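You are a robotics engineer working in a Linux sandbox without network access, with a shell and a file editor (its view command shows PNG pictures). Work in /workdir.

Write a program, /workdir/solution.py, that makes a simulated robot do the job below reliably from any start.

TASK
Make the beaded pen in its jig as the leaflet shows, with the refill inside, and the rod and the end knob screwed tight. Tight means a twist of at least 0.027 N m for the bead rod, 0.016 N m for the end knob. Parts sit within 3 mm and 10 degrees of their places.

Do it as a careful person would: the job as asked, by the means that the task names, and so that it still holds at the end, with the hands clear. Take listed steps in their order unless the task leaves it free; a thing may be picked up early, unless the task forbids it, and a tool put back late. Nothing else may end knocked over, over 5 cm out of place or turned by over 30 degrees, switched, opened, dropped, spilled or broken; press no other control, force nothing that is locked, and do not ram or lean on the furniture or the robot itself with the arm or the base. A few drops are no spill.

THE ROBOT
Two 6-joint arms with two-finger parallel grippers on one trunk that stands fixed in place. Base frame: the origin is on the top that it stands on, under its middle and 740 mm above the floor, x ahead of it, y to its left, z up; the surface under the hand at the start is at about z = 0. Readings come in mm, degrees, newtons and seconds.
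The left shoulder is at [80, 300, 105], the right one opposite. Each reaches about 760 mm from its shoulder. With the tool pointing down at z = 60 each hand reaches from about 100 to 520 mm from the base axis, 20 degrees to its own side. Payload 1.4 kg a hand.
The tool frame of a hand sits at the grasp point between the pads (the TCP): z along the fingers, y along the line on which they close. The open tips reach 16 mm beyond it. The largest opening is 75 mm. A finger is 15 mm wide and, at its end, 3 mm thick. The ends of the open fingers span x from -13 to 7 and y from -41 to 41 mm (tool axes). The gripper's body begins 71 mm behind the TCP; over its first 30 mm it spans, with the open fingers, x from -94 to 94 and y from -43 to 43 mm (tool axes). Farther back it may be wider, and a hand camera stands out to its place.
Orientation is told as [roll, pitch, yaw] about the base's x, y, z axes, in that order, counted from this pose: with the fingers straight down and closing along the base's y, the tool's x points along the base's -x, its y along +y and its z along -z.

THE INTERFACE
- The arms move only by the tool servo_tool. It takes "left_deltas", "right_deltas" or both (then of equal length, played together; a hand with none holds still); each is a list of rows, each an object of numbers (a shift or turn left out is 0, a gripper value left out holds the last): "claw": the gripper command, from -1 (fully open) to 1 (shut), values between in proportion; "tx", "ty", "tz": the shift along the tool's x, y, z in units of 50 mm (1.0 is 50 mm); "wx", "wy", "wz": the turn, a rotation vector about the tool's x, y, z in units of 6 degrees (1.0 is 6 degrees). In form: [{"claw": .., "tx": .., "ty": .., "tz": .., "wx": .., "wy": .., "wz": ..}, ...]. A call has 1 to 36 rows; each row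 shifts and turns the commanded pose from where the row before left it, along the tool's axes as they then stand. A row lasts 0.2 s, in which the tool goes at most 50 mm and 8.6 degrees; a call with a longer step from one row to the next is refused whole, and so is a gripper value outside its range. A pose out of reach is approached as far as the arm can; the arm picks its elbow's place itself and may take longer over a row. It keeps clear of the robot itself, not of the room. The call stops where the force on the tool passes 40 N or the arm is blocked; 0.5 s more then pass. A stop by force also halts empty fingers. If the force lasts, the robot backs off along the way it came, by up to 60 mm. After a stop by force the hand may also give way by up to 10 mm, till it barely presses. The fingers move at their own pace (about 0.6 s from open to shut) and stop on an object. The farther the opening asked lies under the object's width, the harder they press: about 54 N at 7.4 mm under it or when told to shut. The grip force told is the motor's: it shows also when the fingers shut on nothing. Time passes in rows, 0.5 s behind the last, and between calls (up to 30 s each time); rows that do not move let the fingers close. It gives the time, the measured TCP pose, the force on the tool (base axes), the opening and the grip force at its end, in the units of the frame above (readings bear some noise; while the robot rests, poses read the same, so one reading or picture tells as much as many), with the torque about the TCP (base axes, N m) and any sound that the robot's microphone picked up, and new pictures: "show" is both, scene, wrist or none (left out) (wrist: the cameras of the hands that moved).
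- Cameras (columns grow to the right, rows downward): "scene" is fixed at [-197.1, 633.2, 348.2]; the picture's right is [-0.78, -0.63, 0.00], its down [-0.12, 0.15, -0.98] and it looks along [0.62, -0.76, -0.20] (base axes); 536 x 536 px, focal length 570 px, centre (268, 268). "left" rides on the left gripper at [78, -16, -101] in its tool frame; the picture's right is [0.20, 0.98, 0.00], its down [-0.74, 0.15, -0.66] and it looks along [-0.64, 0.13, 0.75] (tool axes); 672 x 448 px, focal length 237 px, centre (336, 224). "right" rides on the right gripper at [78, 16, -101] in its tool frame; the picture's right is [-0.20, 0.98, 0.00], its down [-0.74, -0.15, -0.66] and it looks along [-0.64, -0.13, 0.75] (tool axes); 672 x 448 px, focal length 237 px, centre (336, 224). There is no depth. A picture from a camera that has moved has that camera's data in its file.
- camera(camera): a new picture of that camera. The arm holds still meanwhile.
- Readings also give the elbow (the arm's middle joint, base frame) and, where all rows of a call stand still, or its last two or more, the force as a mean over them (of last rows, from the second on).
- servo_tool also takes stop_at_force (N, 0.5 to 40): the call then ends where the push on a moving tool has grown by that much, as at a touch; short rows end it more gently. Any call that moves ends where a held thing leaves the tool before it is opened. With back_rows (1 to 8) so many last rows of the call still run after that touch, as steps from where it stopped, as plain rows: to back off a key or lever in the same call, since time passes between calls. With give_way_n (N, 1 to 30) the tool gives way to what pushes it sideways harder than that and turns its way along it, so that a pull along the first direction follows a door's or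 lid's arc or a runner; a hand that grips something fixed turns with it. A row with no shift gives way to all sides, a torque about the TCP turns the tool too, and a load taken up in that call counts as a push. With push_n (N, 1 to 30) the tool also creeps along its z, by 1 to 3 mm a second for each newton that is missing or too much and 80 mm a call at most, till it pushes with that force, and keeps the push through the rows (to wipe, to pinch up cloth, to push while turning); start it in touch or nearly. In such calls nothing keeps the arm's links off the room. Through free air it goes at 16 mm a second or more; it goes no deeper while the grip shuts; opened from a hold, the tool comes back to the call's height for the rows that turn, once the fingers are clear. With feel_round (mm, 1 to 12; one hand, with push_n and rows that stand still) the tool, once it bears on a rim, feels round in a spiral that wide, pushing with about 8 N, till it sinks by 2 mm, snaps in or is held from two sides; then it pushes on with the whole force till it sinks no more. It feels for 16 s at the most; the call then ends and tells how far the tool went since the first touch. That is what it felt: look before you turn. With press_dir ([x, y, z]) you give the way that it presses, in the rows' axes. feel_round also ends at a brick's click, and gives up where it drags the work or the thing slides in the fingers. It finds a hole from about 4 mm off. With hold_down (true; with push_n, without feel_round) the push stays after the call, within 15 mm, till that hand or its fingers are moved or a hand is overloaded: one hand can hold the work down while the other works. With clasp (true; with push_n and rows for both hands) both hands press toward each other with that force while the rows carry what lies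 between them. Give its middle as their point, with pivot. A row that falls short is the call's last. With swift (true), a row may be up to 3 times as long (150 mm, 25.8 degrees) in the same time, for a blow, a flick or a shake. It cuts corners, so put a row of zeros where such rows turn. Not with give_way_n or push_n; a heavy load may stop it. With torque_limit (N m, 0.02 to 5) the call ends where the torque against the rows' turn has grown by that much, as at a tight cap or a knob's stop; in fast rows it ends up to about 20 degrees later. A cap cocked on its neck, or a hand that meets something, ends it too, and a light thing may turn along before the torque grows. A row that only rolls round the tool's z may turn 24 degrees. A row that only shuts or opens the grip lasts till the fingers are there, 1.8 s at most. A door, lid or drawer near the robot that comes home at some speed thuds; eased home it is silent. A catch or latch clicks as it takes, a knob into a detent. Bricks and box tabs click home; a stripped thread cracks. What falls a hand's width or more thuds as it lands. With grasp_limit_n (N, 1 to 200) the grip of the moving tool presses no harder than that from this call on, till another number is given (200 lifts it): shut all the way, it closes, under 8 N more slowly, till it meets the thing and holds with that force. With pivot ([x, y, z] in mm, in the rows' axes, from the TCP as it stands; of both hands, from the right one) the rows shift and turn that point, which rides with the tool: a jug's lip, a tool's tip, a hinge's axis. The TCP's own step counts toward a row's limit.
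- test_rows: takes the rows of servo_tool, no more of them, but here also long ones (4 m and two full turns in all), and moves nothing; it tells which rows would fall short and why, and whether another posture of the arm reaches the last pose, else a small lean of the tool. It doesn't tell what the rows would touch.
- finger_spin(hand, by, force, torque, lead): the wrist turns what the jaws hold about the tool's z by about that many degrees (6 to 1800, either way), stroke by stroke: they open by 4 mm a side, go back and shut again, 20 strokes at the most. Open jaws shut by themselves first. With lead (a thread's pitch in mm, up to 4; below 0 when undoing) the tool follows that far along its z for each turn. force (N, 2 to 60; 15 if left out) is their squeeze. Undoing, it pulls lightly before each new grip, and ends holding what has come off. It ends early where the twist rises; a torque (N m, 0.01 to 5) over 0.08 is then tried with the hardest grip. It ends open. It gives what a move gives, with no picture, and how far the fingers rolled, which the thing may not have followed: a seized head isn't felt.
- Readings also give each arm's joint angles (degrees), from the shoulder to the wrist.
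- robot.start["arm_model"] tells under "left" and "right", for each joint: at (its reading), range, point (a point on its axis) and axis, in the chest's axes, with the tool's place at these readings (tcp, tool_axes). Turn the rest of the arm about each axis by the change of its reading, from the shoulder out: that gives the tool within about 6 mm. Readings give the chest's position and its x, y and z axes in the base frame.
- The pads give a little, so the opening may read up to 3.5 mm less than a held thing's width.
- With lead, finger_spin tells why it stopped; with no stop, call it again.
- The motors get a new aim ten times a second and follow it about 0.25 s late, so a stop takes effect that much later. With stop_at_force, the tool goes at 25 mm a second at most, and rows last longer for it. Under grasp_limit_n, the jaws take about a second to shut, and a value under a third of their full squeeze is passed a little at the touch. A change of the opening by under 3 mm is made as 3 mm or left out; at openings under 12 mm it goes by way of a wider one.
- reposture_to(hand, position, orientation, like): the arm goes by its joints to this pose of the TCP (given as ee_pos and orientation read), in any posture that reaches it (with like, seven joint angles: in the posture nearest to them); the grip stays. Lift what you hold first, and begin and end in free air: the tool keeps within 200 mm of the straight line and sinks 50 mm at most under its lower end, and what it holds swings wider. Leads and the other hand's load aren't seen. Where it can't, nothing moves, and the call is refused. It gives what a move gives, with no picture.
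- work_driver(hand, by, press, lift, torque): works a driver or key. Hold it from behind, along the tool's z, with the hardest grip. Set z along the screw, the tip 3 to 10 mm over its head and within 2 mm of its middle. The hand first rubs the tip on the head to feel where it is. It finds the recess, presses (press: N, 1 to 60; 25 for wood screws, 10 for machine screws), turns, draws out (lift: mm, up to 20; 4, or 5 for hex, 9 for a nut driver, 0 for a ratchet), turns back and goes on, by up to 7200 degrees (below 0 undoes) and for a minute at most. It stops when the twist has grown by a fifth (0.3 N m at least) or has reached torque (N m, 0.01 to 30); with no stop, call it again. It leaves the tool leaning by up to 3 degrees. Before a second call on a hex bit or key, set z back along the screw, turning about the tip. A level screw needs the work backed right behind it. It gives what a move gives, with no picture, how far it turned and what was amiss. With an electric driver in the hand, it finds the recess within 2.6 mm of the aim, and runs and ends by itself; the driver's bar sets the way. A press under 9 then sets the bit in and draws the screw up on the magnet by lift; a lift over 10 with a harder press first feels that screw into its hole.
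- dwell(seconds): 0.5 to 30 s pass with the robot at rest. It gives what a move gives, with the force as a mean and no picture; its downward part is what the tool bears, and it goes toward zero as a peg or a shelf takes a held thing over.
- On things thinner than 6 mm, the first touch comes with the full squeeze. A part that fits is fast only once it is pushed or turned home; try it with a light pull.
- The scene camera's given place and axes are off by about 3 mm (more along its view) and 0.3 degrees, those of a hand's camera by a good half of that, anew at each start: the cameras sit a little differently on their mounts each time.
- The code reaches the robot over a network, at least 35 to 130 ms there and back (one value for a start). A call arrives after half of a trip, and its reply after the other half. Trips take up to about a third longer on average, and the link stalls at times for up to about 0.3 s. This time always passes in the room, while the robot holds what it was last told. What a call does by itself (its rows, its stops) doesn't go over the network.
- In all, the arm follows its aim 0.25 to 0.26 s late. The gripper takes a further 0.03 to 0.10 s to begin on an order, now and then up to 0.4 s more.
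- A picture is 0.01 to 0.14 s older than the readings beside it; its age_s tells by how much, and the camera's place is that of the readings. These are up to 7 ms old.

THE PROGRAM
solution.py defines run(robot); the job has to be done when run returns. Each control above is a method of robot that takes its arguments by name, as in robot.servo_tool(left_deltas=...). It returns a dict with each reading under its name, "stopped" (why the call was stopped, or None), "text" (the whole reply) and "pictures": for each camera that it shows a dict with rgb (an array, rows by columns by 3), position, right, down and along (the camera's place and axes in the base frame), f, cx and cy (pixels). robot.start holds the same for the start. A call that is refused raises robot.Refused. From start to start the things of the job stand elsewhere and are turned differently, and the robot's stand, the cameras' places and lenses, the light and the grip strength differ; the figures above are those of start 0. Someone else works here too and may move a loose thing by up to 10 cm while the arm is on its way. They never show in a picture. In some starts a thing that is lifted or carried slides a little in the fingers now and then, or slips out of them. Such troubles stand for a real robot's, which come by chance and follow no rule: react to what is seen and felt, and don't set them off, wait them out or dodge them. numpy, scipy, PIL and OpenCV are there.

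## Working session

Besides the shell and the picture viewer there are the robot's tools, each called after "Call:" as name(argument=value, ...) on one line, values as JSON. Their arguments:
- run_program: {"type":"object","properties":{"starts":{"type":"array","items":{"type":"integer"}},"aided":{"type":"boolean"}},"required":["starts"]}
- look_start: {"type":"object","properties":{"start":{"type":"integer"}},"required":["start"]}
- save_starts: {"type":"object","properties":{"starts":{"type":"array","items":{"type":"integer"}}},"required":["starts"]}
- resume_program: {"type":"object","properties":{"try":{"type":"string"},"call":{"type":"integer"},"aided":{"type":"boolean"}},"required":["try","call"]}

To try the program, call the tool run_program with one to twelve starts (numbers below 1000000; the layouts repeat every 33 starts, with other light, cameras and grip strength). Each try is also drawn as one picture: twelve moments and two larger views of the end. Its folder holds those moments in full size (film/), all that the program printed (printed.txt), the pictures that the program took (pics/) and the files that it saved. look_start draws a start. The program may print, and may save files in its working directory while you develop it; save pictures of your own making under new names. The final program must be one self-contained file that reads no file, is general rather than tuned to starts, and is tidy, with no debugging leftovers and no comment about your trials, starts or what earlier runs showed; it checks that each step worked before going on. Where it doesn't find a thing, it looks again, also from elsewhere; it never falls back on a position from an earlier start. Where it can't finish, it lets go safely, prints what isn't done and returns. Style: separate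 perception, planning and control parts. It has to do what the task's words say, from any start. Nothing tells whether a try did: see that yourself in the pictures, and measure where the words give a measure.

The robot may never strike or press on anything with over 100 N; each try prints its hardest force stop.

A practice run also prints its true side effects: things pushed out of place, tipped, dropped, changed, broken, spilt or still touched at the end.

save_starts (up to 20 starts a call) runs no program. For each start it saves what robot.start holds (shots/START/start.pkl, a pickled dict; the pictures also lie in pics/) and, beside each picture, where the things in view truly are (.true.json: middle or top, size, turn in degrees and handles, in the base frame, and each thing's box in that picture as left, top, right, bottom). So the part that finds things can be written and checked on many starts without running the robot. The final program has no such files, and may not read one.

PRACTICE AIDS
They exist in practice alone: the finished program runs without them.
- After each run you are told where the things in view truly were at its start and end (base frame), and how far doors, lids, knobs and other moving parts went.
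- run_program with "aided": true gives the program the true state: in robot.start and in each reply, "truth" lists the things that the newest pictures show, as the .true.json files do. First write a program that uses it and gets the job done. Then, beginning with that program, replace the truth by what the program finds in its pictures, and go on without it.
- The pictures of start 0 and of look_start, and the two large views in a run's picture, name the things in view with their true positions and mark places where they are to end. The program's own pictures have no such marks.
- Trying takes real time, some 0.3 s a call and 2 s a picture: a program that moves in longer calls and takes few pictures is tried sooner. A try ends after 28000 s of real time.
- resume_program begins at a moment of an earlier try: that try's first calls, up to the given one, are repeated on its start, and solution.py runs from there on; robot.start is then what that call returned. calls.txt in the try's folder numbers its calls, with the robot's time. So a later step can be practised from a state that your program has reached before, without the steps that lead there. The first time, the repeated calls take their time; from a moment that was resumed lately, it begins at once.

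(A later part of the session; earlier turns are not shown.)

```bash
cd /workdir && cat src/10_base.py src/20_models.py
```

```text
"""Assembles the beaded pen in its jig: refill, bead rod, seven beads and the end knob.

Lengths are in mm and angles in degrees. The world frame is that of the work station:
its origin lies on the table under the middle of the jig and its axes run along the boards.

Perception  registers each picture to the boards' screws, which calibrates the arms, and
            measures parts by their outlines.
Planning    chooses grasps, viewpoints and paths that keep clear of everything known.
Control     moves the hands and carries out and checks the steps of the leaflet.
"""
import copy
from dataclasses import dataclass, field
from itertools import combinations

import cv2
import numpy as np
from scipy.ndimage import maximum_filter1d
from scipy.spatial import ConvexHull
from scipy.spatial.transform import Rotation

# ======================================================================================
# Geometry
# ======================================================================================

UP = np.array([0.0, 0.0, 1.0])
FINGERS_DOWN = np.diag([-1.0, 1.0, -1.0])


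class Trouble(Exception):
    """A step did not go as it should."""


def unit(v):
    v = np.asarray(v, float)
    return v / np.linalg.norm(v, axis=-1, keepdims=True)


def turn(vector):
    """Rotation matrices from rotation vectors."""
    return Rotation.from_rotvec(np.array(vector, float), degrees=True).as_matrix()


def turn_vector(matrix):
    return Rotation.from_matrix(matrix).as_rotvec(degrees=True)


def angle_between(a, b):
    return np.degrees(np.arccos(np.clip(unit(a) @ unit(b), -1, 1)))


def wrap(angle):
    return (angle + 180) % 360 - 180


def heading(azimuth):
    return np.array([np.cos(np.radians(azimuth)), np.sin(np.radians(azimuth)), 0.0])


def azimuth_of(v):
    return np.degrees(np.arctan2(v[..., 1], v[..., 0]))


def frame(rotation=np.eye(3), position=(0, 0, 0)):
    rotation, position = np.asarray(rotation), np.asarray(position)
    pose = np.zeros(np.broadcast_shapes(rotation.shape[:-2], position.shape[:-1]) + (4, 4))
    pose[..., :3, :3], pose[..., :3, 3], pose[..., 3, 3] = rotation, position, 1
    return pose


def to_world(pose, points):
    return np.asarray(points, float) @ pose[:3, :3].T + pose[:3, 3]


def to_local(pose, points):
    return (np.asarray(points, float) - pose[:3, 3]) @ pose[:3, :3]


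def shifted(pose, shift):
    return frame(pose[:3, :3], pose[:3, 3] + shift)


def nearest_rotation(matrix):
    u, _, v = np.linalg.svd(matrix)
    return u @ v


def axes_along(axis):
    """A rotation whose third column is the given direction."""
    z = unit(axis)
    x = unit(np.cross([0, 1, 0] if abs(z[1]) < 0.9 else [1, 0, 0], z))
    return np.column_stack([x, np.cross(z, x), z])


def tool_pose(point, azimuth, lean, spot=(0, 0, 0)):
    """The pose that puts a spot of the tool at a point, with the fingers leaning towards an azimuth."""
    rotation = turn([0, 0, azimuth]) @ turn([0, -lean, 0]) @ FINGERS_DOWN
    return frame(rotation, np.asarray(point, float) - rotation @ np.asarray(spot, float))


def pose_error(goal, pose):
    """Shift and turn from pose to goal, in world axes."""
    spin = goal[..., :3, :3] @ np.swapaxes(pose[..., :3, :3], -1, -2)
    return np.concatenate([goal[..., :3, 3] - pose[..., :3, 3], turn_vector(spin)], -1)


def between(start, goal, spot=(0, 0, 0), step=4.0):
    """Poses that carry a spot of the tool along a straight line from start to goal."""
    a, b = to_world(start, spot), to_world(goal, spot)
    spin = pose_error(goal, start)[3:]
    count = int(max(np.linalg.norm(b - a) / step, np.linalg.norm(spin) / (step / 2))) + 1
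    share = np.arange(1, count + 1)[:, None] / count
    rotations = turn(share * spin) @ start[:3, :3]
    return frame(rotations, a + share * (b - a) - rotations @ np.asarray(spot, float))


def body_of_revolution(profile, sides=40):
    """Surface points of a part, from pairs of radius and height."""
    angles = np.linspace(0, 2 * np.pi, sides, endpoint=False)
    return np.array([[r * np.cos(a), r * np.sin(a), z] for r, z in profile for a in angles])


def grid_of(*runs):
    return np.stack(np.meshgrid(*runs, indexing="ij"), -1).reshape(-1, len(runs)).astype(float)


def box_corners(low, high):
    return np.array([[x, y, z] for x in (low[0], high[0]) for y in (low[1], high[1]) for z in (low[2], high[2])], float)


ALL_ROUND = unit([v for v in grid_of(*[[-1, 0, 1]] * 3) if v.any()])


# ======================================================================================
# What the station, the parts and the hands are like
# ======================================================================================

BOARD_TOP = 8.0
BOARDS = [(0, 200, 40, 75), (0, 0, 40, 40), (0, -210, 72, 72)]  # middle and half sizes
SCREWS = np.array([[x + i * (a - 7), y + k * (b - 7), BOARD_TOP + 0.3]
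                   for x, y, a, b in BOARDS for i in (-1, 1) for k in (-1, 1)])
PEGS = np.array([[x, y - 210] for x in (-45, 0, 45) for y in (-45, 0, 45)] + [[0, 245]], float)
PEG_RADIUS, PEG_TOP, PIN_TOP = 4.0, 17.0, 25.0
SLEEVE, SLEEVE_TOP = np.array([0.0, 155.0]), 30.0
ROD_STAND = np.array([0.0, 200.0])
SOCKET_TOP, BARREL_TOP = 44.0, 79.0
FAR = 40.0  # gaps wider than this are not told apart


def column_of_balls(radius, low, high, x=0.0, y=0.0):
    return np.array([[x, y, z, radius] for z in np.linspace(low, high, int((high - low) / max(radius, 3)) + 2)])


def ring_of_balls(reach, z, radius, x=0.0, y=0.0):
    return np.array([np.r_[reach * heading(azimuth) + [x, y, z], radius] for azimuth in range(0, 360, 45)])


def board_rim(offset, height, count):
    run = np.linspace(-1, 1, count)
    return np.array([[x + i * (a + offset), y + k * (b + offset), height] for x, y, a, b in BOARDS
                     for t in run for s in (-1, 1) for i, k in ((t, s), (s, t))])


FIXTURES = np.vstack(
    [balls for x, y in PEGS for balls in (column_of_balls(PEG_RADIUS, 10, PEG_TOP - PEG_RADIUS, x, y),
                                          ring_of_balls(PEG_RADIUS - 1, PEG_TOP - 1, 1, x, y),
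                                          column_of_balls(1.3, PEG_TOP + 2, PIN_TOP - 1.3, x, y))]
    + [np.pad(board_rim(-2, BOARD_TOP - 2, 20), ((0, 0), (0, 1)), constant_values=2),
       column_of_balls(9, 10, SLEEVE_TOP - 6, *SLEEVE), column_of_balls(17, 10, SOCKET_TOP - 10),
       column_of_balls(7, SOCKET_TOP, BARREL_TOP - 7)])


@dataclass(eq=False)
class Piece:
    """A convex piece about the z axis, from pairs of radius and height. Of a shaft only the sides show."""
    colour: str
    profile: list
    sides: int = 32
    shaft: bool = False

    def __post_init__(self):
        self.points = body_of_revolution(self.profile, self.sides)


@dataclass(eq=False)
class Shape:
    """A round part: the pieces that make its outline, and balls that cover it."""
    name: str
    pieces: list
    balls: np.ndarray = None

    def __post_init__(self):
        self.colour = self.pieces[0].colour
        self.points = np.vstack([piece.points for piece in self.pieces])
        self.radius, self.height = self.points[:, 0].max(), np.ptp(self.points[:, 2])


@dataclass(eq=False)
class Part:
    """A shape at a place: in the world, or in the tool frame while a hand holds it."""
    shape: Shape
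    place: np.ndarray
    axis: np.ndarray = field(default_factory=UP.copy)

    @property
    def pose(self):
        return frame(axes_along(self.axis), self.place)

    def at(self, height):
        return self.place + height * self.axis

    def moved(self, pose):
        return Part(self.shape, to_world(pose, self.place), pose[:3, :3] @ self.axis)

    def balls(self):
        return np.column_stack([to_world(self.pose, self.shape.balls[:, :3]), self.shape.balls[:, 3]])


@dataclass
class Scene:
    parts: list = field(default_factory=list)
    leaflet: object = None


def bead_shape(name, colour, radius, height):
    half_axis = height / 2 / np.sqrt(1 - (MOUTH / radius) ** 2)
    angles = np.linspace(-1, 1, 13) * np.arccos(MOUTH / radius)
    profile = list(zip(radius * np.cos(angles), half_axis * np.sin(angles)))
    return Shape(name + " bead", [Piece(colour, profile)], np.array([[0, 0, 0, radius]]))


def shaft(low, high):
    return Piece(None, [(ROD_RADIUS, low), (ROD_RADIUS, high)], shaft=True)


MOUTH, ROD_RADIUS, ROD_LENGTH, CAP_HEIGHT, REFILL_LENGTH = 3.1, 1.5, 100.0, 16.5, 62.0
TEAL, PURPLE = bead_shape("teal", "teal", 8.0, 14.0), bead_shape("purple", "purple", 8.0, 14.0)
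YELLOW, PINK = bead_shape("yellow", "gold", 8.0, 14.0), bead_shape("pink", "pink", 10.4, 20.0)
OTHER = bead_shape("other", "grey", 8.0, 14.0)
SPACER = Shape("spacer bead", [Piece("gold", [(6.0, -2.5), (6.0, 2.5)])], ring_of_balls(3.6, 0, 2.5))
KNOB = Shape("end knob", [Piece("gold", [(6.0, -6.5), (6.0, 2.5), (5.2, 4.9), (3.3, 6.5)])],
             np.vstack([ring_of_balls(3, -3.5, 3), [0, 0, 0.5, 6]]))
CAP = Piece("gold", [(7.0, 0.0), (7.0, 15.0), (6.0, CAP_HEIGHT)])
ROD = Shape("bead rod", [CAP, shaft(22, ROD_LENGTH - 2)],
            np.vstack([column_of_balls(7, 7, 10), column_of_balls(1.6, 18, ROD_LENGTH - 1.5)]))
PLUG = Piece("blue", [(1.5, 49.5), (1.5, REFILL_LENGTH)])
REFILL = Shape("refill", [PLUG, shaft(5, 49)], column_of_balls(1.6, 1.6, REFILL_LENGTH - 1.5))
BARREL = Shape("barrel", [Piece("gold", [(3.5, 49.0), (3.5, 52.5), (3.0, 53.0)]),
                          Piece("grey", [(5.8, 22.0), (5.8, 47.0)], sides=6, shaft=True)])
BARREL_PIVOT = np.array([0.0, 0.0, 26.0])
BEAD_ORDER = [TEAL, SPACER, PINK, SPACER, YELLOW, SPACER, PURPLE]
LEAFLET = np.array([[x, y, z] for y in (-210, 210) for x, z in ((0, 0), (0, 6), (135, 265), (193, 0))], float)

FINGER_APEX = np.array([6.4, 1.5, 15.3])
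FINGER_PIECES = [  # corners of one finger, with y counted outwards from its pad
    np.array([[7, 0, 16], [7, 3, 16], [-6, 0, 16], [-6, 3, 16],
              [7, 1.3, -12], [7, 7, -12], [-31, 1.3, -12], [-31, 7, -12]], float),
    np.array([[7, 1.3, -12], [7, 7, -12], [-31, 1.3, -12], [-31, 7, -12], [7, 3, -50], [7, 24, -50],
              [-68, 3, -46], [-68, 24, -46], [7, 3, -66], [7, 24, -66], [-68, 3, -66], [-68, 24, -66]], float),
    box_corners([-100, 3, -80], [-60, 24, -48])]
HAND_PIECES = [
    box_corners([-98, -47, -98], [8, 47, -66]),
    box_corners([-76, -32, -190], [-12, 32, -95]),
    box_corners([-15, -22, -125], [80, 22, -103]),
    box_corners([68, -36, -132], [106, 36, -92])]


def hand_pieces(opening):
    """The convex pieces of a hand in its tool frame, fingers first."""
    return [(piece + [0, opening / 2, 0]) * [1, side, 1] for piece in FINGER_PIECES for side in (-1, 1)] + HAND_PIECES


def hand_balls(opening):
    """Balls that cover a hand in its tool frame."""
    half = np.array([[0, opening / 2, 8, 11], [-10, opening / 2 + 3, -10, 20], [-28, opening / 2 + 10, -40, 38],
                     [-20, 20, -80, 42], [-72, 20, -76, 44]], float)
    middle = [[-44, 0, -130, 42], [-44, 0, -170, 42], [30, 0, -114, 30], [88, 0, -112, 42]]
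    return np.vstack([half, half * [1, -1, 1, 1], middle])


def surface_under(points):
    """Height of the table or board at some places."""
    boards = np.array(BOARDS)
    return BOARD_TOP * (np.abs(np.asarray(points)[..., None, :2] - boards[:, :2]) < boards[:, 2:]).all(-1).any(-1)


class Chain:
    """The kinematics of one arm as its motors tell them, in the base frame."""
    JOINTS = [0, 1, 3, 4, 5, 6]

    def __init__(self, reading, side):
        model = reading["arm_model"][side]
        chest = np.round(reading["chest position"])
        self.zero = np.array(model["at"])[self.JOINTS]
        self.low, self.high = np.array(model["range"])[self.JOINTS].T
        self.points = np.array(model["point"])[self.JOINTS] + chest
        self.axes = unit(np.array(model["axis"])[self.JOINTS])
        self.tool = frame(nearest_rotation(np.array(model["tool_axes"]).T), np.array(model["tcp"]) + chest)
        self.skews = np.cross(np.eye(3)[None], self.axes[:, None])

    def forward(self, joints):
        """Tool poses, joint points and joint axes for rows of joint angles."""
        angles = np.radians(np.atleast_2d(joints) - self.zero)[..., None, None]
        rotations = np.eye(3) + np.sin(angles) * self.skews + (1 - np.cos(angles)) * (self.skews @ self.skews)
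        links = frame(rotations, self.points - np.einsum("njab,jb->nja", rotations, self.points))
        for k in range(1, 6):
            links[:, k] = links[:, k - 1] @ links[:, k]
        points = np.einsum("njab,jb->nja", links[..., :3, :3], self.points) + links[..., :3, 3]
        return links[:, 5] @ self.tool, points, np.einsum("njab,jb->nja", links[..., :3, :3], self.axes)

    def pose(self, joints):
        return self.forward(joints)[0][0]

    def jacobian(self, joints):
        poses, points, axes = self.forward(joints)
        shifts = np.radians(np.cross(axes, poses[:, None, :3, 3] - points))
        return poses, np.swapaxes(np.concatenate([shifts, axes], -1), 1, 2)

    def inverse(self, goals, joints):
        """Joint angles for a row of poses, and which of them were reached."""
        joints = np.broadcast_to(joints, (len(goals), 6)).astype(float)
        weight = np.array([1, 1, 1, 4, 4, 4.0])
        for _ in range(30):
            poses, jacobian = self.jacobian(joints)
            error, jacobian = pose_error(goals, poses) * weight, jacobian * weight[:, None]
            if np.abs(error).max() < 1e-3:
                break
            transposed = np.swapaxes(jacobian, 1, 2)
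            step = np.linalg.solve(transposed @ jacobian + 0.01 * np.eye(6), transposed @ error[..., None])[..., 0]
            step *= 30 / np.maximum(30, np.abs(step).max(1, keepdims=True))
            joints = np.clip(joints + step, self.low - 10, self.high + 10)
        return joints, np.abs(error).max(1) < 0.02

    def spare(self, joints):
        """How far the joint nearest to its end is from it."""
        return np.minimum(joints - self.low, self.high - joints).min(-1)

    def read(self, reading, side):
        """Joint angles that agree best with both the joint and the pose readings."""
        joints = np.array(reading[side + "_joint angles"])[self.JOINTS]
        poses, jacobian = self.jacobian(joints)
        weight = np.array([0.4, 0.4, 0.4, 0.7, 0.7, 0.7])
        rows = np.vstack([jacobian[0] * weight[:, None], np.eye(6)])
        error = np.r_[pose_error(read_pose(reading, side), poses[0]) * weight, np.zeros(6)]
        return joints + np.linalg.lstsq(rows, error, rcond=None)[0]


def read_pose(reading, side):
    rotation = Rotation.from_euler("xyz", reading[side + "_orientation"], degrees=True).as_matrix()
    return frame(rotation @ FINGERS_DOWN, reading[side + "_ee_pos"])
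```

```bash
cd /workdir && cat src/30_view.py
```

```text
# ======================================================================================
# Perception: pictures and the calibration of the arms
# ======================================================================================

class View:
    """One picture with the pose of its camera in the world."""

    def __init__(self, picture, pose, tint=(0, 0)):
        self.rgb = picture["rgb"].astype(np.float32)
        self.tint = tint
        self.focal = picture["f"]
        self.middle = np.array([picture["cx"] - 0.5, picture["cy"] - 0.5])
        self.pose = pose
        self.hidden = np.zeros(self.rgb.shape[:2], np.uint8)
        self.joints = self.slack = self.tool = None
        self.screws = 0

    @property
    def eye(self):
        return self.pose[:3, 3]

    def seen_from(self, pose):
        """The same view with its camera's pose told in another frame."""
        view = copy.copy(self)
        view.pose, view.hidden = np.linalg.inv(pose) @ self.pose, self.hidden.copy()
        return view

    def project(self, points):
        local = to_local(self.pose, points)
        return self.middle + self.focal * local[..., :2] / np.maximum(local[..., 2:], 1e-3)

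    def depth(self, points):
        return to_local(self.pose, points)[..., 2]

    def ray(self, pixels):
        flat = (np.asarray(pixels, float) - self.middle) / self.focal
        return unit(np.concatenate([flat, np.ones_like(flat[..., :1])], -1) @ self.pose[:3, :3].T)

    def on_level(self, pixel, height):
        ray = self.ray(pixel)
        return self.eye + ray * (height - self.eye[2]) / min(ray[2], -1e-3)

    def sample(self, pixels, image=None, method=cv2.INTER_CUBIC):
        pixels = np.clip(pixels, -10, 2000).astype(np.float32)
        grid = pixels.reshape(-1, pixels.shape[-2], 2)
        values = cv2.remap(self.rgb if image is None else image, grid, None, method, borderMode=cv2.BORDER_REPLICATE)
        return values.reshape(pixels.shape[:-1] + values.shape[2:])

    def open_at(self, pixels, border=2):
        """Which pixels lie in the picture and are not behind a hand."""
        height, width = self.hidden.shape
        inside = ((pixels >= border) & (pixels <= np.array([width, height]) - 1 - border)).all(-1)
        index = np.clip(np.round(pixels), 0, [width - 1, height - 1]).astype(int)
        return inside & (self.hidden[index[..., 1], index[..., 0]] == 0)

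    def sees(self, points, border=2):
        return self.open_at(self.project(points), border) & (self.depth(points) > 20)

    def hide(self, corners, margin):
        """Marks the picture of a convex body as hidden."""
        if self.depth(corners).min() > 5:
            hull = cv2.convexHull(np.round(np.clip(self.project(corners), -5000, 5000)).astype(np.int32))
            cv2.fillConvexPoly(self.hidden, hull, 1)
            cv2.polylines(self.hidden, [hull], True, 1, 2 * margin)


COLOURS = {  # redness and yellowness, counted from those of the table
    "table": [(0, 0)], "wood": [(-0.06, 0.36)], "grey": [(-0.24, 0.03)], "teal": [(-1.0, 0.03)],
    "gold": [(-0.06, 1.07), (0.0, 0.8), (0.25, 1.05), (0.35, 0.75)], "purple": [(0.12, -0.6)],
    "pink": [(0.3, -0.23)], "blue": [(-0.6, -0.6)]}
COLOUR_NAMES = np.array([name for name, shades in COLOURS.items() for _ in shades])
COLOUR_SHADES = np.array([shade for shades in COLOURS.values() for shade in shades], np.float32)


def chroma(rgb):
    """Redness and yellowness, as logarithms that do not depend on brightness."""
    return -np.diff(np.log(np.maximum(rgb, 0) + 8), axis=-1)


def table_tint(picture):
    """The chroma of the table, which fills most of the first picture above the fingers."""
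    shades = chroma(cv2.GaussianBlur(picture["rgb"].astype(np.float32), (0, 0), 1.0))[:170].reshape(-1, 2)
    return np.median(shades[(shades[:, 0] > 0.15) & (shades[:, 1] < 0.2)], 0)


def colour_distances(view, rgb):
    return np.linalg.norm((chroma(rgb) - view.tint)[..., None, :] - COLOUR_SHADES, axis=-1)


def colour_names(view, rgb):
    return COLOUR_NAMES[colour_distances(view, rgb).argmin(-1)]


def wood_map(view):
    """From 1 on the boards to -1 on the table, and 0 behind the hand."""
    redness, yellowness = np.moveaxis(chroma(cv2.GaussianBlur(view.rgb, (0, 0), 1.0)) - view.tint, -1, 0)
    wood = np.clip((yellowness - 0.15) / 0.1, -1, 1)
    table = (np.abs(yellowness) < 0.15) & (np.abs(redness) < 0.15)
    return (np.where((wood > 0) | table, wood, -0.3) * (view.hidden == 0)).astype(np.float32)


ON_BOARDS = np.vstack([board_rim(-5, BOARD_TOP, 8), board_rim(-18, BOARD_TOP, 4)])
BESIDE_BOARDS = np.vstack([board_rim(7, 2, 8), board_rim(20, 0, 4)])


def best_board_match(view, poses, cost=0.0):
    """The camera pose, of those given, from which the boards would look most as they do."""
    wood = wood_map(view)
    points = np.vstack([ON_BOARDS, BESIDE_BOARDS])
    local = (points - poses[:, None, :3, 3]) @ poses[:, :3, :3]
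    pixels = view.middle + view.focal * local[..., :2] / np.maximum(local[..., 2:], 1e-3)
    value = view.sample(pixels, wood, cv2.INTER_NEAREST) * view.open_at(pixels)
    on, beside = value[:, :len(ON_BOARDS)], value[:, len(ON_BOARDS):]
    score = np.minimum(on, 2 * on).sum(1) + np.minimum(-0.3 * beside, -2 * beside).sum(1) - cost
    return int(score.argmax())


def find_station(view):
    """The rough pose of the station in the frame in which the view's pose is given."""
    best = np.array([320.0, 0.0, 0.0])
    for runs in ((np.arange(-140, 141, 14), np.arange(-280, 281, 14), np.arange(-18, 19, 6)),
                 (np.arange(-15, 16, 3), np.arange(-15, 16, 3), np.arange(-6, 6.1, 1.5))):
        trials = best + grid_of(*runs)
        stations = frame(turn(trials[:, 2:] * UP), trials * [1, 1, 0])
        index = best_board_match(view, np.linalg.inv(stations) @ view.pose, 0.5 * np.abs(trials[:, 2]))
        best = trials[index]
    return stations[index]


def peak_offset(before, at, after):
    """Where a parabola through three neighbouring samples has its top."""
    return np.clip((before - after) / np.minimum(2 * (before - 2 * at + after), -1e-9), -0.5, 0.5)


def find_screws(view, reach):
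    """Indices and pixels of the screws found within reach of where the view expects them."""
    step = 0.5
    ring = np.hypot(*np.meshgrid(*[np.arange(-6, 6.1, step)] * 2))
    disc = (ring < 6.1).astype(np.float32)
    pattern = np.clip((ring - 3.5) / 1.5 + 0.5, 0, 1).astype(np.float32)
    pattern = (pattern - (pattern * disc).sum() / disc.sum()) * disc
    pattern /= np.linalg.norm(pattern)
    run = np.arange(-reach - 6, reach + 6.1, step)
    patch = np.stack([*np.meshgrid(run, run), np.zeros((len(run), len(run)))], -1)
    found, pixels = [], []
    for index, screw in enumerate(SCREWS):
        sight = view.eye - screw
        if sight[2] < 0.25 * np.linalg.norm(sight) or not view.sees(screw + box_corners([-4, -4, 0], [4, 4, 0])).all():
            continue
        colours = view.sample(view.project(screw + patch))
        tint = colours[..., :2].mean(-1) - colours[..., 2]
        mean = cv2.matchTemplate(tint, disc, cv2.TM_CCORR) / disc.sum()
        spread = cv2.matchTemplate(tint * tint, disc, cv2.TM_CCORR) - disc.sum() * mean ** 2
        match = cv2.matchTemplate(tint, pattern, cv2.TM_CCORR) / np.sqrt(np.maximum(spread, 1) + 9 * disc.sum())
        match[mean < 0.45 * np.percentile(tint, 90)] = 0
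        row, column = np.unravel_index(match.argmax(), match.shape)
        if match[row, column] > 0.7 and 0 < min(row, column) and max(row, column) < len(match) - 1:
            spot = np.array([column + peak_offset(*match[row, column - 1:column + 2]),
                             row + peak_offset(*match[row - 1:row + 2, column])]) * step - reach
            found.append(index)
            pixels.append(view.project(screw + np.r_[spot, 0]))
    return np.array(found, int), np.array(pixels).reshape(-1, 2)


def find_fingertip(view, across):
    """The end of a finger on the plane of its front face; the view's pose is in the tool frame."""
    step = 0.2
    y, z = np.meshgrid(np.arange(across - 7, across + 7, step), np.arange(24, 0, -step))
    grey = view.sample(view.project(np.stack([np.full_like(y, 7.0), y, z], -1)))[..., 0]
    behind, finger = np.median(grey[:20]), np.percentile(grey[-30:], 15)
    if grey[:20].std() > 0.1 * behind or finger > 0.7 * behind:
        return None
    _, labels, stats, _ = cv2.connectedComponentsWithStats((grey < (behind + finger) / 2).astype(np.uint8))
    mask = labels == 1 + stats[1:, cv2.CC_STAT_AREA].argmax()
    width = mask.sum(1) * step
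    row = int(np.argmax(width >= 1.2))
    if not 10 < row < len(width) - 16 or not 2.0 < width[row + 15] < 7.0:
        return None
    end = z[row, 0] + step * (width[row] - 1.2) / (width[row] - width[row - 1])
    return np.array([7.0, y[row + 2:row + 8][mask[row + 2:row + 8]].mean(), end])


def camera_on_tool(picture, tool, opening):
    """The camera's pose in the tool frame as told, and as the two fingertips show it (or None)."""
    axes = nearest_rotation(np.column_stack([picture["right"], picture["down"], picture["along"]]))
    told = np.linalg.inv(tool) @ frame(axes, picture["position"])
    view = View(picture, told)
    tips = [find_fingertip(view, side * (opening / 2 + 0.5)) for side in (-1, 1)]
    if tips[0] is None or tips[1] is None:
        return told, None
    scale = (opening + 2 * FINGER_APEX[1]) / (tips[1][1] - tips[0][1])
    eye = FINGER_APEX * [1, 0, 1] - scale * (np.mean(tips, 0) - view.eye)
    return told, frame(told[:3, :3], eye) if np.linalg.norm(eye - view.eye) < 8 else None


class Calibration:
    """A Kalman filter for where a hand truly is, given the angles of its motors.

    Its state holds the shift and turn of the arm's foot, an offset and a gain for each joint,
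    a shift and turn of the tool, and a passing error for each joint that fades as the arm moves.
    """
    PRIOR = np.r_[0, 0, -5, 0, -1.1, 0, np.zeros(24)]
    SPREAD = np.r_[20, 20, 5, 0.5, 0.5, 3, 1.5, 1.5, 1.5, 1.5, 2, 3, 0.3, 0.4, 0.4, 0.6, 0.6, 0.3,
                   2, 1, 2.5, 0.3, 0.3, 0.3, [0.07] * 6]
    USUAL_JOINTS = np.array([35, 10, 85, 65, 90, 0])
    BACKLASH = np.array([0.12, 0, 0, 0, 0.04, 0.04])

    def __init__(self, chain):
        self.chain = chain
        self.placement = np.eye(4)
        self.mount = None
        self.joints, self.slack = chain.zero.copy(), np.zeros(6)
        self.reset()

    def reset(self):
        self.state, self.covariance = self.PRIOR.copy(), np.diag(self.SPREAD ** 2)
        self.seen_at = None

    def follow(self, joints):
        self.slack = np.clip(self.slack - (joints - self.joints), -self.BACKLASH, self.BACKLASH)
        self.joints = joints

    def foot(self, state):
        pivot = self.chain.points[0] * [1, 1, 0]
        rotation = turn(state[..., 3:6])
        return self.placement @ frame(rotation, state[..., :3] + pivot - rotation @ pivot)

    def link_angles(self, joints, state, slack):
        gain = state[..., 12:18] * np.radians(joints - self.USUAL_JOINTS)
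        return joints + state[..., 6:12] + gain + state[..., 24:30] + slack

    def tools(self, joints, state=None, slack=None):
        """True tool poses for rows of motor angles, or for rows of states."""
        state = self.state if state is None else state
        angles = self.link_angles(joints, state, self.slack if slack is None else slack)
        return self.foot(state) @ self.chain.forward(angles)[0] @ frame(turn(state[..., 21:24]), state[..., 18:21])

    def skeleton(self, joints):
        """The true places of the joints for rows of motor angles."""
        return to_world(self.foot(self.state), self.chain.forward(self.link_angles(joints, self.state, self.slack))[1])

    def motors(self, goals, guess):
        """Motor angles that bring the tool to true poses, and which poses can be reached."""
        tip = frame(turn(self.state[21:24]), self.state[18:21])
        angles, reached = self.chain.inverse(np.linalg.inv(self.foot(self.state)) @ goals @ np.linalg.inv(tip), guess)
        joints = angles.copy()
        for _ in range(3):
            joints += angles - self.link_angles(joints, self.state, self.slack)
        return joints, reached

    def age(self, joints):
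        if self.seen_at is not None:
            travel = np.abs(joints - self.seen_at).max()
            keep = np.r_[np.ones(24), np.full(6, np.exp(-travel / 25))]
            fresh = self.SPREAD ** 2 * (1 - keep ** 2)
            fresh[24:] += np.array([0.04, 0.015, 0.015, 0.015, 0.02, 0.02]) ** 2 * min(travel / 0.5, 1)
            self.state = self.state * keep
            self.covariance = self.covariance * np.outer(keep, keep) + np.diag(fresh)
        self.seen_at = joints

    def linearise(self, view, points, state):
        """Where a view should show some points, and how that changes with the state."""
        states = state + np.vstack([np.zeros(30), 0.01 * np.eye(30)])
        cameras = self.tools(view.joints, states, view.slack) @ self.mount
        local = (points - cameras[:, None, :3, 3]) @ cameras[:, :3, :3]
        pixels = (view.middle + view.focal * local[..., :2] / local[..., 2:]).reshape(31, -1)
        return pixels[0], (pixels[1:] - pixels[0]).T / 0.01

    def absorb(self, view, reach, about=None):
        """The state and covariance after a search for screws in a view, and how many of them fit."""
        found, pixels = find_screws(view, reach)
        good = np.ones(len(found), bool)
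        while good.any():
            state = self.state if about is None else about
            for _ in range(3 if about is None else 1):
                expected, slope = self.linearise(view, SCREWS[found[good]], state)
                surprise = pixels[good].ravel() - expected - slope @ (self.state - state)
                weight = np.linalg.inv(slope @ self.covariance @ slope.T + 0.2 ** 2 * np.eye(len(surprise)))
                gain = self.covariance @ slope.T @ weight
                state = self.state + gain @ surprise
            misfit = (np.abs(weight @ surprise) / np.sqrt(np.diag(weight))).reshape(-1, 2).max(1)
            if misfit.max() < 4:
                covariance = self.covariance - gain @ slope @ self.covariance
                return state, (covariance + covariance.T) / 2, int(good.sum())
            good[np.flatnonzero(good)[misfit.argmax()]] = False
        return self.state, self.covariance, 0

    def place(self, view, state):
        view.tool = self.tools(view.joints, state, view.slack)[0]
        view.pose = view.tool @ self.mount

    def register(self, view):
        """Learns from the screws in a picture just taken, and sets the picture's pose."""
        self.age(view.joints)
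        self.place(view, self.state)
        slope = self.linearise(view, to_world(view.pose, [[-120, -80, 220], [120, -80, 220]]), self.state)[1]
        doubt = np.sqrt(np.diag(slope @ self.covariance @ slope.T).max())
        if doubt > 3:
            swings = grid_of(*[np.arange(-6, 6.1, 1.0)] * 3)
            poses = view.pose @ frame(turn(swings))
            view.pose = poses[best_board_match(view, poses, 0.1 * (swings ** 2).sum(1))]
        for reach in (9, 6, 3) if doubt > 1.5 else (4,):
            state, covariance, count = self.absorb(view, reach)
            self.place(view, state)
        if count >= (5 if doubt > 8 else 3 if doubt > 3 else 1):
            self.state, self.covariance, view.screws = state, covariance, count
        self.place(view, self.state)

    def rework(self, views):
        """Goes through the views again, knowing roughly where each was taken, and sets their poses."""
        about = np.r_[self.state[:24], np.zeros(6)]
        self.reset()
        for learning in (True, False):
            learnt = self.state, self.covariance, self.seen_at
            for view in views:
                self.age(view.joints)
                self.place(view, about)
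                self.state, self.covariance, view.screws = self.absorb(view, 6, about if learning else None)
                self.place(view, self.state)
        self.state, self.covariance, self.seen_at = learnt
```

```bash
cd /workdir && cat src/40_parts.py
```

```text
# ======================================================================================
# Perception: the parts
# ======================================================================================

EDGE_STEP = 0.5  # pixels between the samples across an outline


def outline(view, part, piece):
    """Points along the outline of a piece in a view, with their pixels and outward directions."""
    points = to_world(part.pose, piece.points)
    pixels = view.project(points)
    hull = cv2.convexHull(pixels.astype(np.float32), returnPoints=False)[:, 0]
    hull = np.r_[hull, hull[0]]
    run = np.r_[0, np.cumsum(np.linalg.norm(np.diff(pixels[hull], axis=0), axis=1))]
    marks = np.linspace(0, run[-1], int(np.clip(run[-1] / 1.2, 24, 160)), endpoint=False)
    points = np.column_stack([np.interp(marks, run, column) for column in points[hull].T])
    pixels = view.project(points)
    along = np.roll(pixels, -1, 0) - np.roll(pixels, 1, 0)
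    normals = unit(along[:, ::-1] * [1, -1] + 1e-9)
    normals *= np.sign(((pixels - pixels.mean(0)) * normals).sum())
    keep = view.depth(points) > 20
    if piece.shaft:
        keep &= np.abs((unit(view.project(points + part.axis) - pixels) * normals).sum(1)) < 0.15
    return points[keep], pixels[keep], normals[keep]


def edge_evidence(view, part, piece, reach):
    """For points of an outline: how they move with the part, and how like its edge each offset looks."""
    points, pixels, normals = outline(view, part, piece)
    offsets = np.arange(-reach - 3, reach + 4) * EDGE_STEP
    places = pixels[:, None] + offsets[:, None] * normals[:, None]
    visible = view.open_at(places)
    keep = visible[:, reach + 3]
    if not keep.any():
        return np.zeros((0, 5)), np.zeros((0, 2 * reach + 1))
    points, pixels, normals, places, visible = (a[keep] for a in (points, pixels, normals, places, visible))
    beside = (normals[:, ::-1] * [1, -1])[:, None] * (1.5 if piece.shaft else 0.7)
    colours = np.mean([view.sample(places + side * beside) for side in (-1, 0, 1)], 0)
    change = colours[:, 4:-2] - colours[:, 2:-4]
    size = np.linalg.norm(change - 0.55 * change.mean(-1, keepdims=True), axis=-1)
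    size *= 150 / (colours[:, 3:-3].mean(-1) + 40)
    strength = size ** 2 / (size ** 2 + 16) * (0.5 + 0.5 * size / (size + 25))
    strength *= size / (maximum_filter1d(size, 7, axis=1) + 1e-6)
    if piece.colour:
        unlike = colour_distances(view, colours)[..., COLOUR_NAMES == piece.colour].min(-1)
        strength *= 0.25 + 0.75 * np.clip((unlike[:, 6:] - unlike[:, :-6]) / 0.2, 0, 1)
    moves = [np.broadcast_to(v, points.shape) for v in np.eye(3)]
    moves += [np.radians(np.cross(v, points - part.place)) for v in part.pose[:3, :2].T]
    slopes = np.column_stack([((view.project(points + 0.1 * move) - pixels) * normals).sum(1) for move in moves])
    return slopes / 0.1 / EDGE_STEP, np.where(visible[:, 3:-3], strength, 0.15)


def nudged(part, change):
    return Part(part.shape, part.place + change[:3], turn(part.pose[:3, :2] @ change[3:]) @ part.axis)


@dataclass
class Fit:
    """A part as its outline shows it: how well the edges agree (0 to 1), and over how many points."""
    part: Part
    support: float = 0.0
    points: int = 0
    bore: float = 1.0


def fit_outline(views, guess, shift, tilt, pieces=None):
    """The pose near a guess at which a part's outline best follows the edges; shift and tilt are the doubts."""
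    spread = np.r_[np.broadcast_to(shift, 3), tilt, tilt] + 1e-3
    random = np.random.default_rng(0)
    fit, total = Fit(guess), np.zeros(5)
    for width in (1.0, 0.35, 0.1):
        reach = int(min(6 + width * 10 * (spread[:3].max() + np.radians(tilt) * guess.shape.height), 70))
        evidence = [edge_evidence(view, fit.part, piece, reach)
                    for view in views for piece in pieces or guess.shape.pieces]
        slopes, strength = (np.vstack(column) for column in zip(*evidence))
        if len(slopes) < 8:
            return Fit(guess)
        rows, offsets = np.arange(len(slopes))[:, None], np.arange(-reach, reach + 1)
        change = np.zeros(5)
        for scale in (1.3, 0.4, 0.12):
            trials = change + np.vstack([np.zeros(5), random.normal(0, scale * width * spread, (700, 5))])
            columns = np.clip(np.round(slopes @ trials.T), -reach, reach).astype(int) + reach
            scores = strength[rows, columns].sum(0) - 0.6 * (((total + trials) / spread) ** 2).sum(1)
            change = trials[scores.argmax()]
        for _ in range(6):
            weights = strength ** 4 * np.exp(-0.5 * ((offsets - (slopes @ change)[:, None]) / 1.6) ** 2) + 1e-9
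            found = weights @ offsets / weights.sum(1)
            trust = 0.5 * np.minimum(weights.max(1) ** 0.5, 0.5)
            change = np.linalg.solve(slopes.T * trust @ slopes + np.diag(spread ** -2),
                                     slopes.T @ (trust * found) - total / spread ** 2)
        columns = np.clip(np.round(slopes @ change), -reach, reach).astype(int) + reach
        fit = Fit(nudged(fit.part, change), strength[rows[:, 0], columns].mean(), len(slopes))
        total += change
    return fit


def directions(count, lowest=0.0):
    """Directions spread evenly over the part of a sphere above some height."""
    z = 1 - (np.arange(count) / count) * (1 - lowest)
    angles = 2.39996 * np.arange(count)
    return np.column_stack([np.sqrt(1 - z * z) * np.cos(angles), np.sqrt(1 - z * z) * np.sin(angles), z])


BORE_AXES = directions(900)
BORE_RINGS = np.array([axes_along(axis) for axis in BORE_AXES]) @ ring_of_balls(1, 0, 0)[:, :3].T


def find_bore(views, bead):
    """The direction of a bead's bore, from the dark mouth at its ends, and how plainly that shows."""
    rings, half = np.swapaxes(BORE_RINGS, 1, 2), bead.shape.height / 2
    scores, weights = np.zeros(len(BORE_AXES)), np.full(len(BORE_AXES), 0.15)
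    for view in views:
        facing = BORE_AXES @ unit(view.eye - bead.place)
        ends = BORE_AXES[:, None] * np.sign(facing)[:, None, None]
        inner, outer = (view.project(bead.place + ends * height + rings * radius)
                        for height, radius in ((half, MOUTH - 1.2), (half - 0.7, MOUTH + 1.2)))
        dark, light = (np.log(view.sample(pixels).sum(-1).clip(0) + 30) for pixels in (inner, outer))
        weight = np.clip(2 * np.abs(facing) - 0.7, 0, 1) * view.open_at(outer).all(1)
        scores += weight * np.sort(np.clip(light - dark, -0.3, 0.3), 1)[:, :6].mean(1)
        weights += weight
    scores /= weights
    best = scores.argmax()
    nearness = BORE_AXES @ BORE_AXES[best]
    shares = np.maximum(scores - 0.7 * scores[best], 1e-9) * (np.abs(nearness) > 0.95) * np.sign(nearness)
    return unit(shares @ BORE_AXES), scores[best]


def find_leaflet(views):
    """The pose of the leaflet's stand: the middle of its front edge, with x pointing behind it."""
    across = np.linspace(-200, 200, 21)
    face = [[0.52 * z, y, z] for z in (6, 16, 40, 90) for y in across]
    table = [[x, y, 0] for x in (-5, -14, -30) for y in across]
    table += [[x, side * y, 0] for x in (0, 8, 16) for y in (222, 240, 260) for side in (-1, 1)]
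    points, signs = np.array(face + table), np.r_[-np.ones(len(face)), np.ones(len(table))]
    maps = [np.float32((colour_names(view, cv2.blur(view.rgb, (3, 3))) == "table") - 0.5) for view in views]
    best = np.array([190.0, 0.0, 0.0])
    for runs in ((np.arange(-150, 181, 15), np.arange(-360, 361, 40), np.arange(-28, 29, 4)),
                 (np.arange(-15, 16, 3), np.arange(-60, 61, 10), np.arange(-4, 4.1, 1)),
                 (np.arange(-3, 4, 1), np.arange(-12, 13, 4), np.arange(-1, 1.1, 0.5))):
        trials = best + grid_of(*runs)
        poses = frame(turn(trials[:, 2:] * UP), trials * [1, 1, 0])
        places = points @ np.swapaxes(poses[:, :3, :3], 1, 2) + poses[:, None, :3, 3]
        scores = 0
        for view, table_map in zip(views, maps):
            pixels = view.project(places)
            values = view.sample(pixels, table_map, cv2.INTER_NEAREST) * view.open_at(pixels) * signs
            scores += np.minimum(values, 2 * values).sum(1)
        best = trials[scores.argmax()]
    return poses[scores.argmax()]


def colour_shares(views, places):
    """For each colour of a loose thing, the share of the views that show it at each of some places."""
    names = np.array(["gold", "teal", "purple", "pink", "grey"])
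    votes, seen = 0, 0
    for view in views:
        pixels = view.project(places)
        weight = view.open_at(pixels) * np.minimum(250 / np.linalg.norm(places - view.eye, axis=-1), 1.3) ** 3
        colours = colour_names(view, view.sample(pixels, cv2.GaussianBlur(view.rgb, (0, 0), 0.7)))
        votes, seen = votes + weight * (colours == names[:, None, None]), seen + weight
    return zip(names, votes / (seen + 0.1))


def find_things(views, low, high):
    """The colour and rough place of each loose thing that the views agree on, within some bounds."""
    pegs = np.pad(PEGS, ((0, 0), (0, 1)), constant_values=PEG_TOP + 3.5)
    pegs = pegs[((PEGS > low) & (PEGS < high)).all(1)]
    things = [(name, peg) for name, shares in colour_shares(views, pegs[:, None] + ring_of_balls(4, 0, 0)[:, :3])
              for peg in pegs[shares.mean(1) > 0.6]] if len(pegs) else []
    views = [view.seen_from(np.eye(4)) for view in views]
    for view in views:
        for name, peg in things:
            view.hide(peg + ALL_ROUND * [7, 7, 5], 0)
    spots = np.stack(np.meshgrid(*(np.arange(a, b, 2.0) for a, b in zip(low, high)), indexing="ij"), -1)
    spots = np.concatenate([spots, surface_under(spots)[..., None] + 4.0], -1)
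    for name, shares in colour_shares(views, spots):
        shares = cv2.GaussianBlur(shares, (0, 0), 1.5)
        while shares.max() > (0.8 if name == "grey" else 0.4) and len(things) < 40:
            distances = np.linalg.norm(spots - spots.reshape(-1, 3)[shares.argmax()], axis=-1)
            things.append((name, np.average(spots[distances < 7], 0, shares[distances < 7] ** 3)))
            shares[distances < (17 if name == "pink" else 11)] = 0
    return things


LOOSE_SHAPES = [TEAL, PURPLE, PINK, YELLOW, KNOB, SPACER, OTHER]


def resting(shape, place, axis, level=None):
    """A part above a place, with its lowest point on some level or on what lies beneath it."""
    level = surface_under(place) if level is None else level
    return Part(shape, np.r_[place[:2], level - (shape.points @ axes_along(axis)[2]).min()], axis)


def best_views(views, place, count):
    """The nearest of the views that show a place."""
    views = [view for view in views if view.sees(place + ALL_ROUND * 5).mean() > 0.8]
    return sorted(views, key=lambda view: np.linalg.norm(view.eye - place))[:count]


def recognise(views, colour, place, doubt=3.0):
    """The part of some colour, and its pose, that best explains the outline near a place."""
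    views = best_views(views, place, 4)
    if not views:
        return None
    peg = PEGS[np.linalg.norm(PEGS - place[:2], axis=1).argmin()]
    shapes = [shape for shape in LOOSE_SHAPES if shape.colour == colour]
    fits = [fit_outline(views, resting(shape, place, UP), [doubt, doubt, 0.7], 0) for shape in shapes]
    if np.linalg.norm(peg - place[:2]) < 12:
        fits += [fit_outline(views, resting(shape, peg, UP, PEG_TOP), 0.7, 0) for shape in shapes]
    best = max(fits, key=lambda fit: fit.support)
    if best.part.shape in (SPACER, KNOB):
        flat = [heading(azimuth) for azimuth in range(0, 360, 45)]
        guesses = [resting(SPACER, best.part.place, axis) for axis in directions(13)[2:]]
        guesses += [resting(KNOB, best.part.place, axis) for axis in flat + [-UP]]
        tilted = max((fit_outline(views, guess, [1.5, 1.5, 0.7], 12) for guess in guesses), key=lambda fit: fit.support)
        if tilted.support > best.support + 0.04 and angle_between(tilted.part.axis, UP) > 20:
            best = tilted
    else:
        for _ in range(2):
            axis, best.bore = find_bore(views, best.part)
            axis = UP if angle_between(axis, UP) < 12 else axis
            level = None if best.part.place[2] < PEG_TOP + 4 else PEG_TOP
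            bore, best = best.bore, fit_outline(views, resting(best.part.shape, best.part.place, axis, level), 1.0, 0)
            best.bore = bore
        inside = views[0].sample(views[0].project(best.part.place + 5 * ALL_ROUND))
        if best.part.shape is YELLOW and np.median(chroma(inside) - views[0].tint, 0)[0] > 0.18:
            best.part.shape = OTHER
    return best
```

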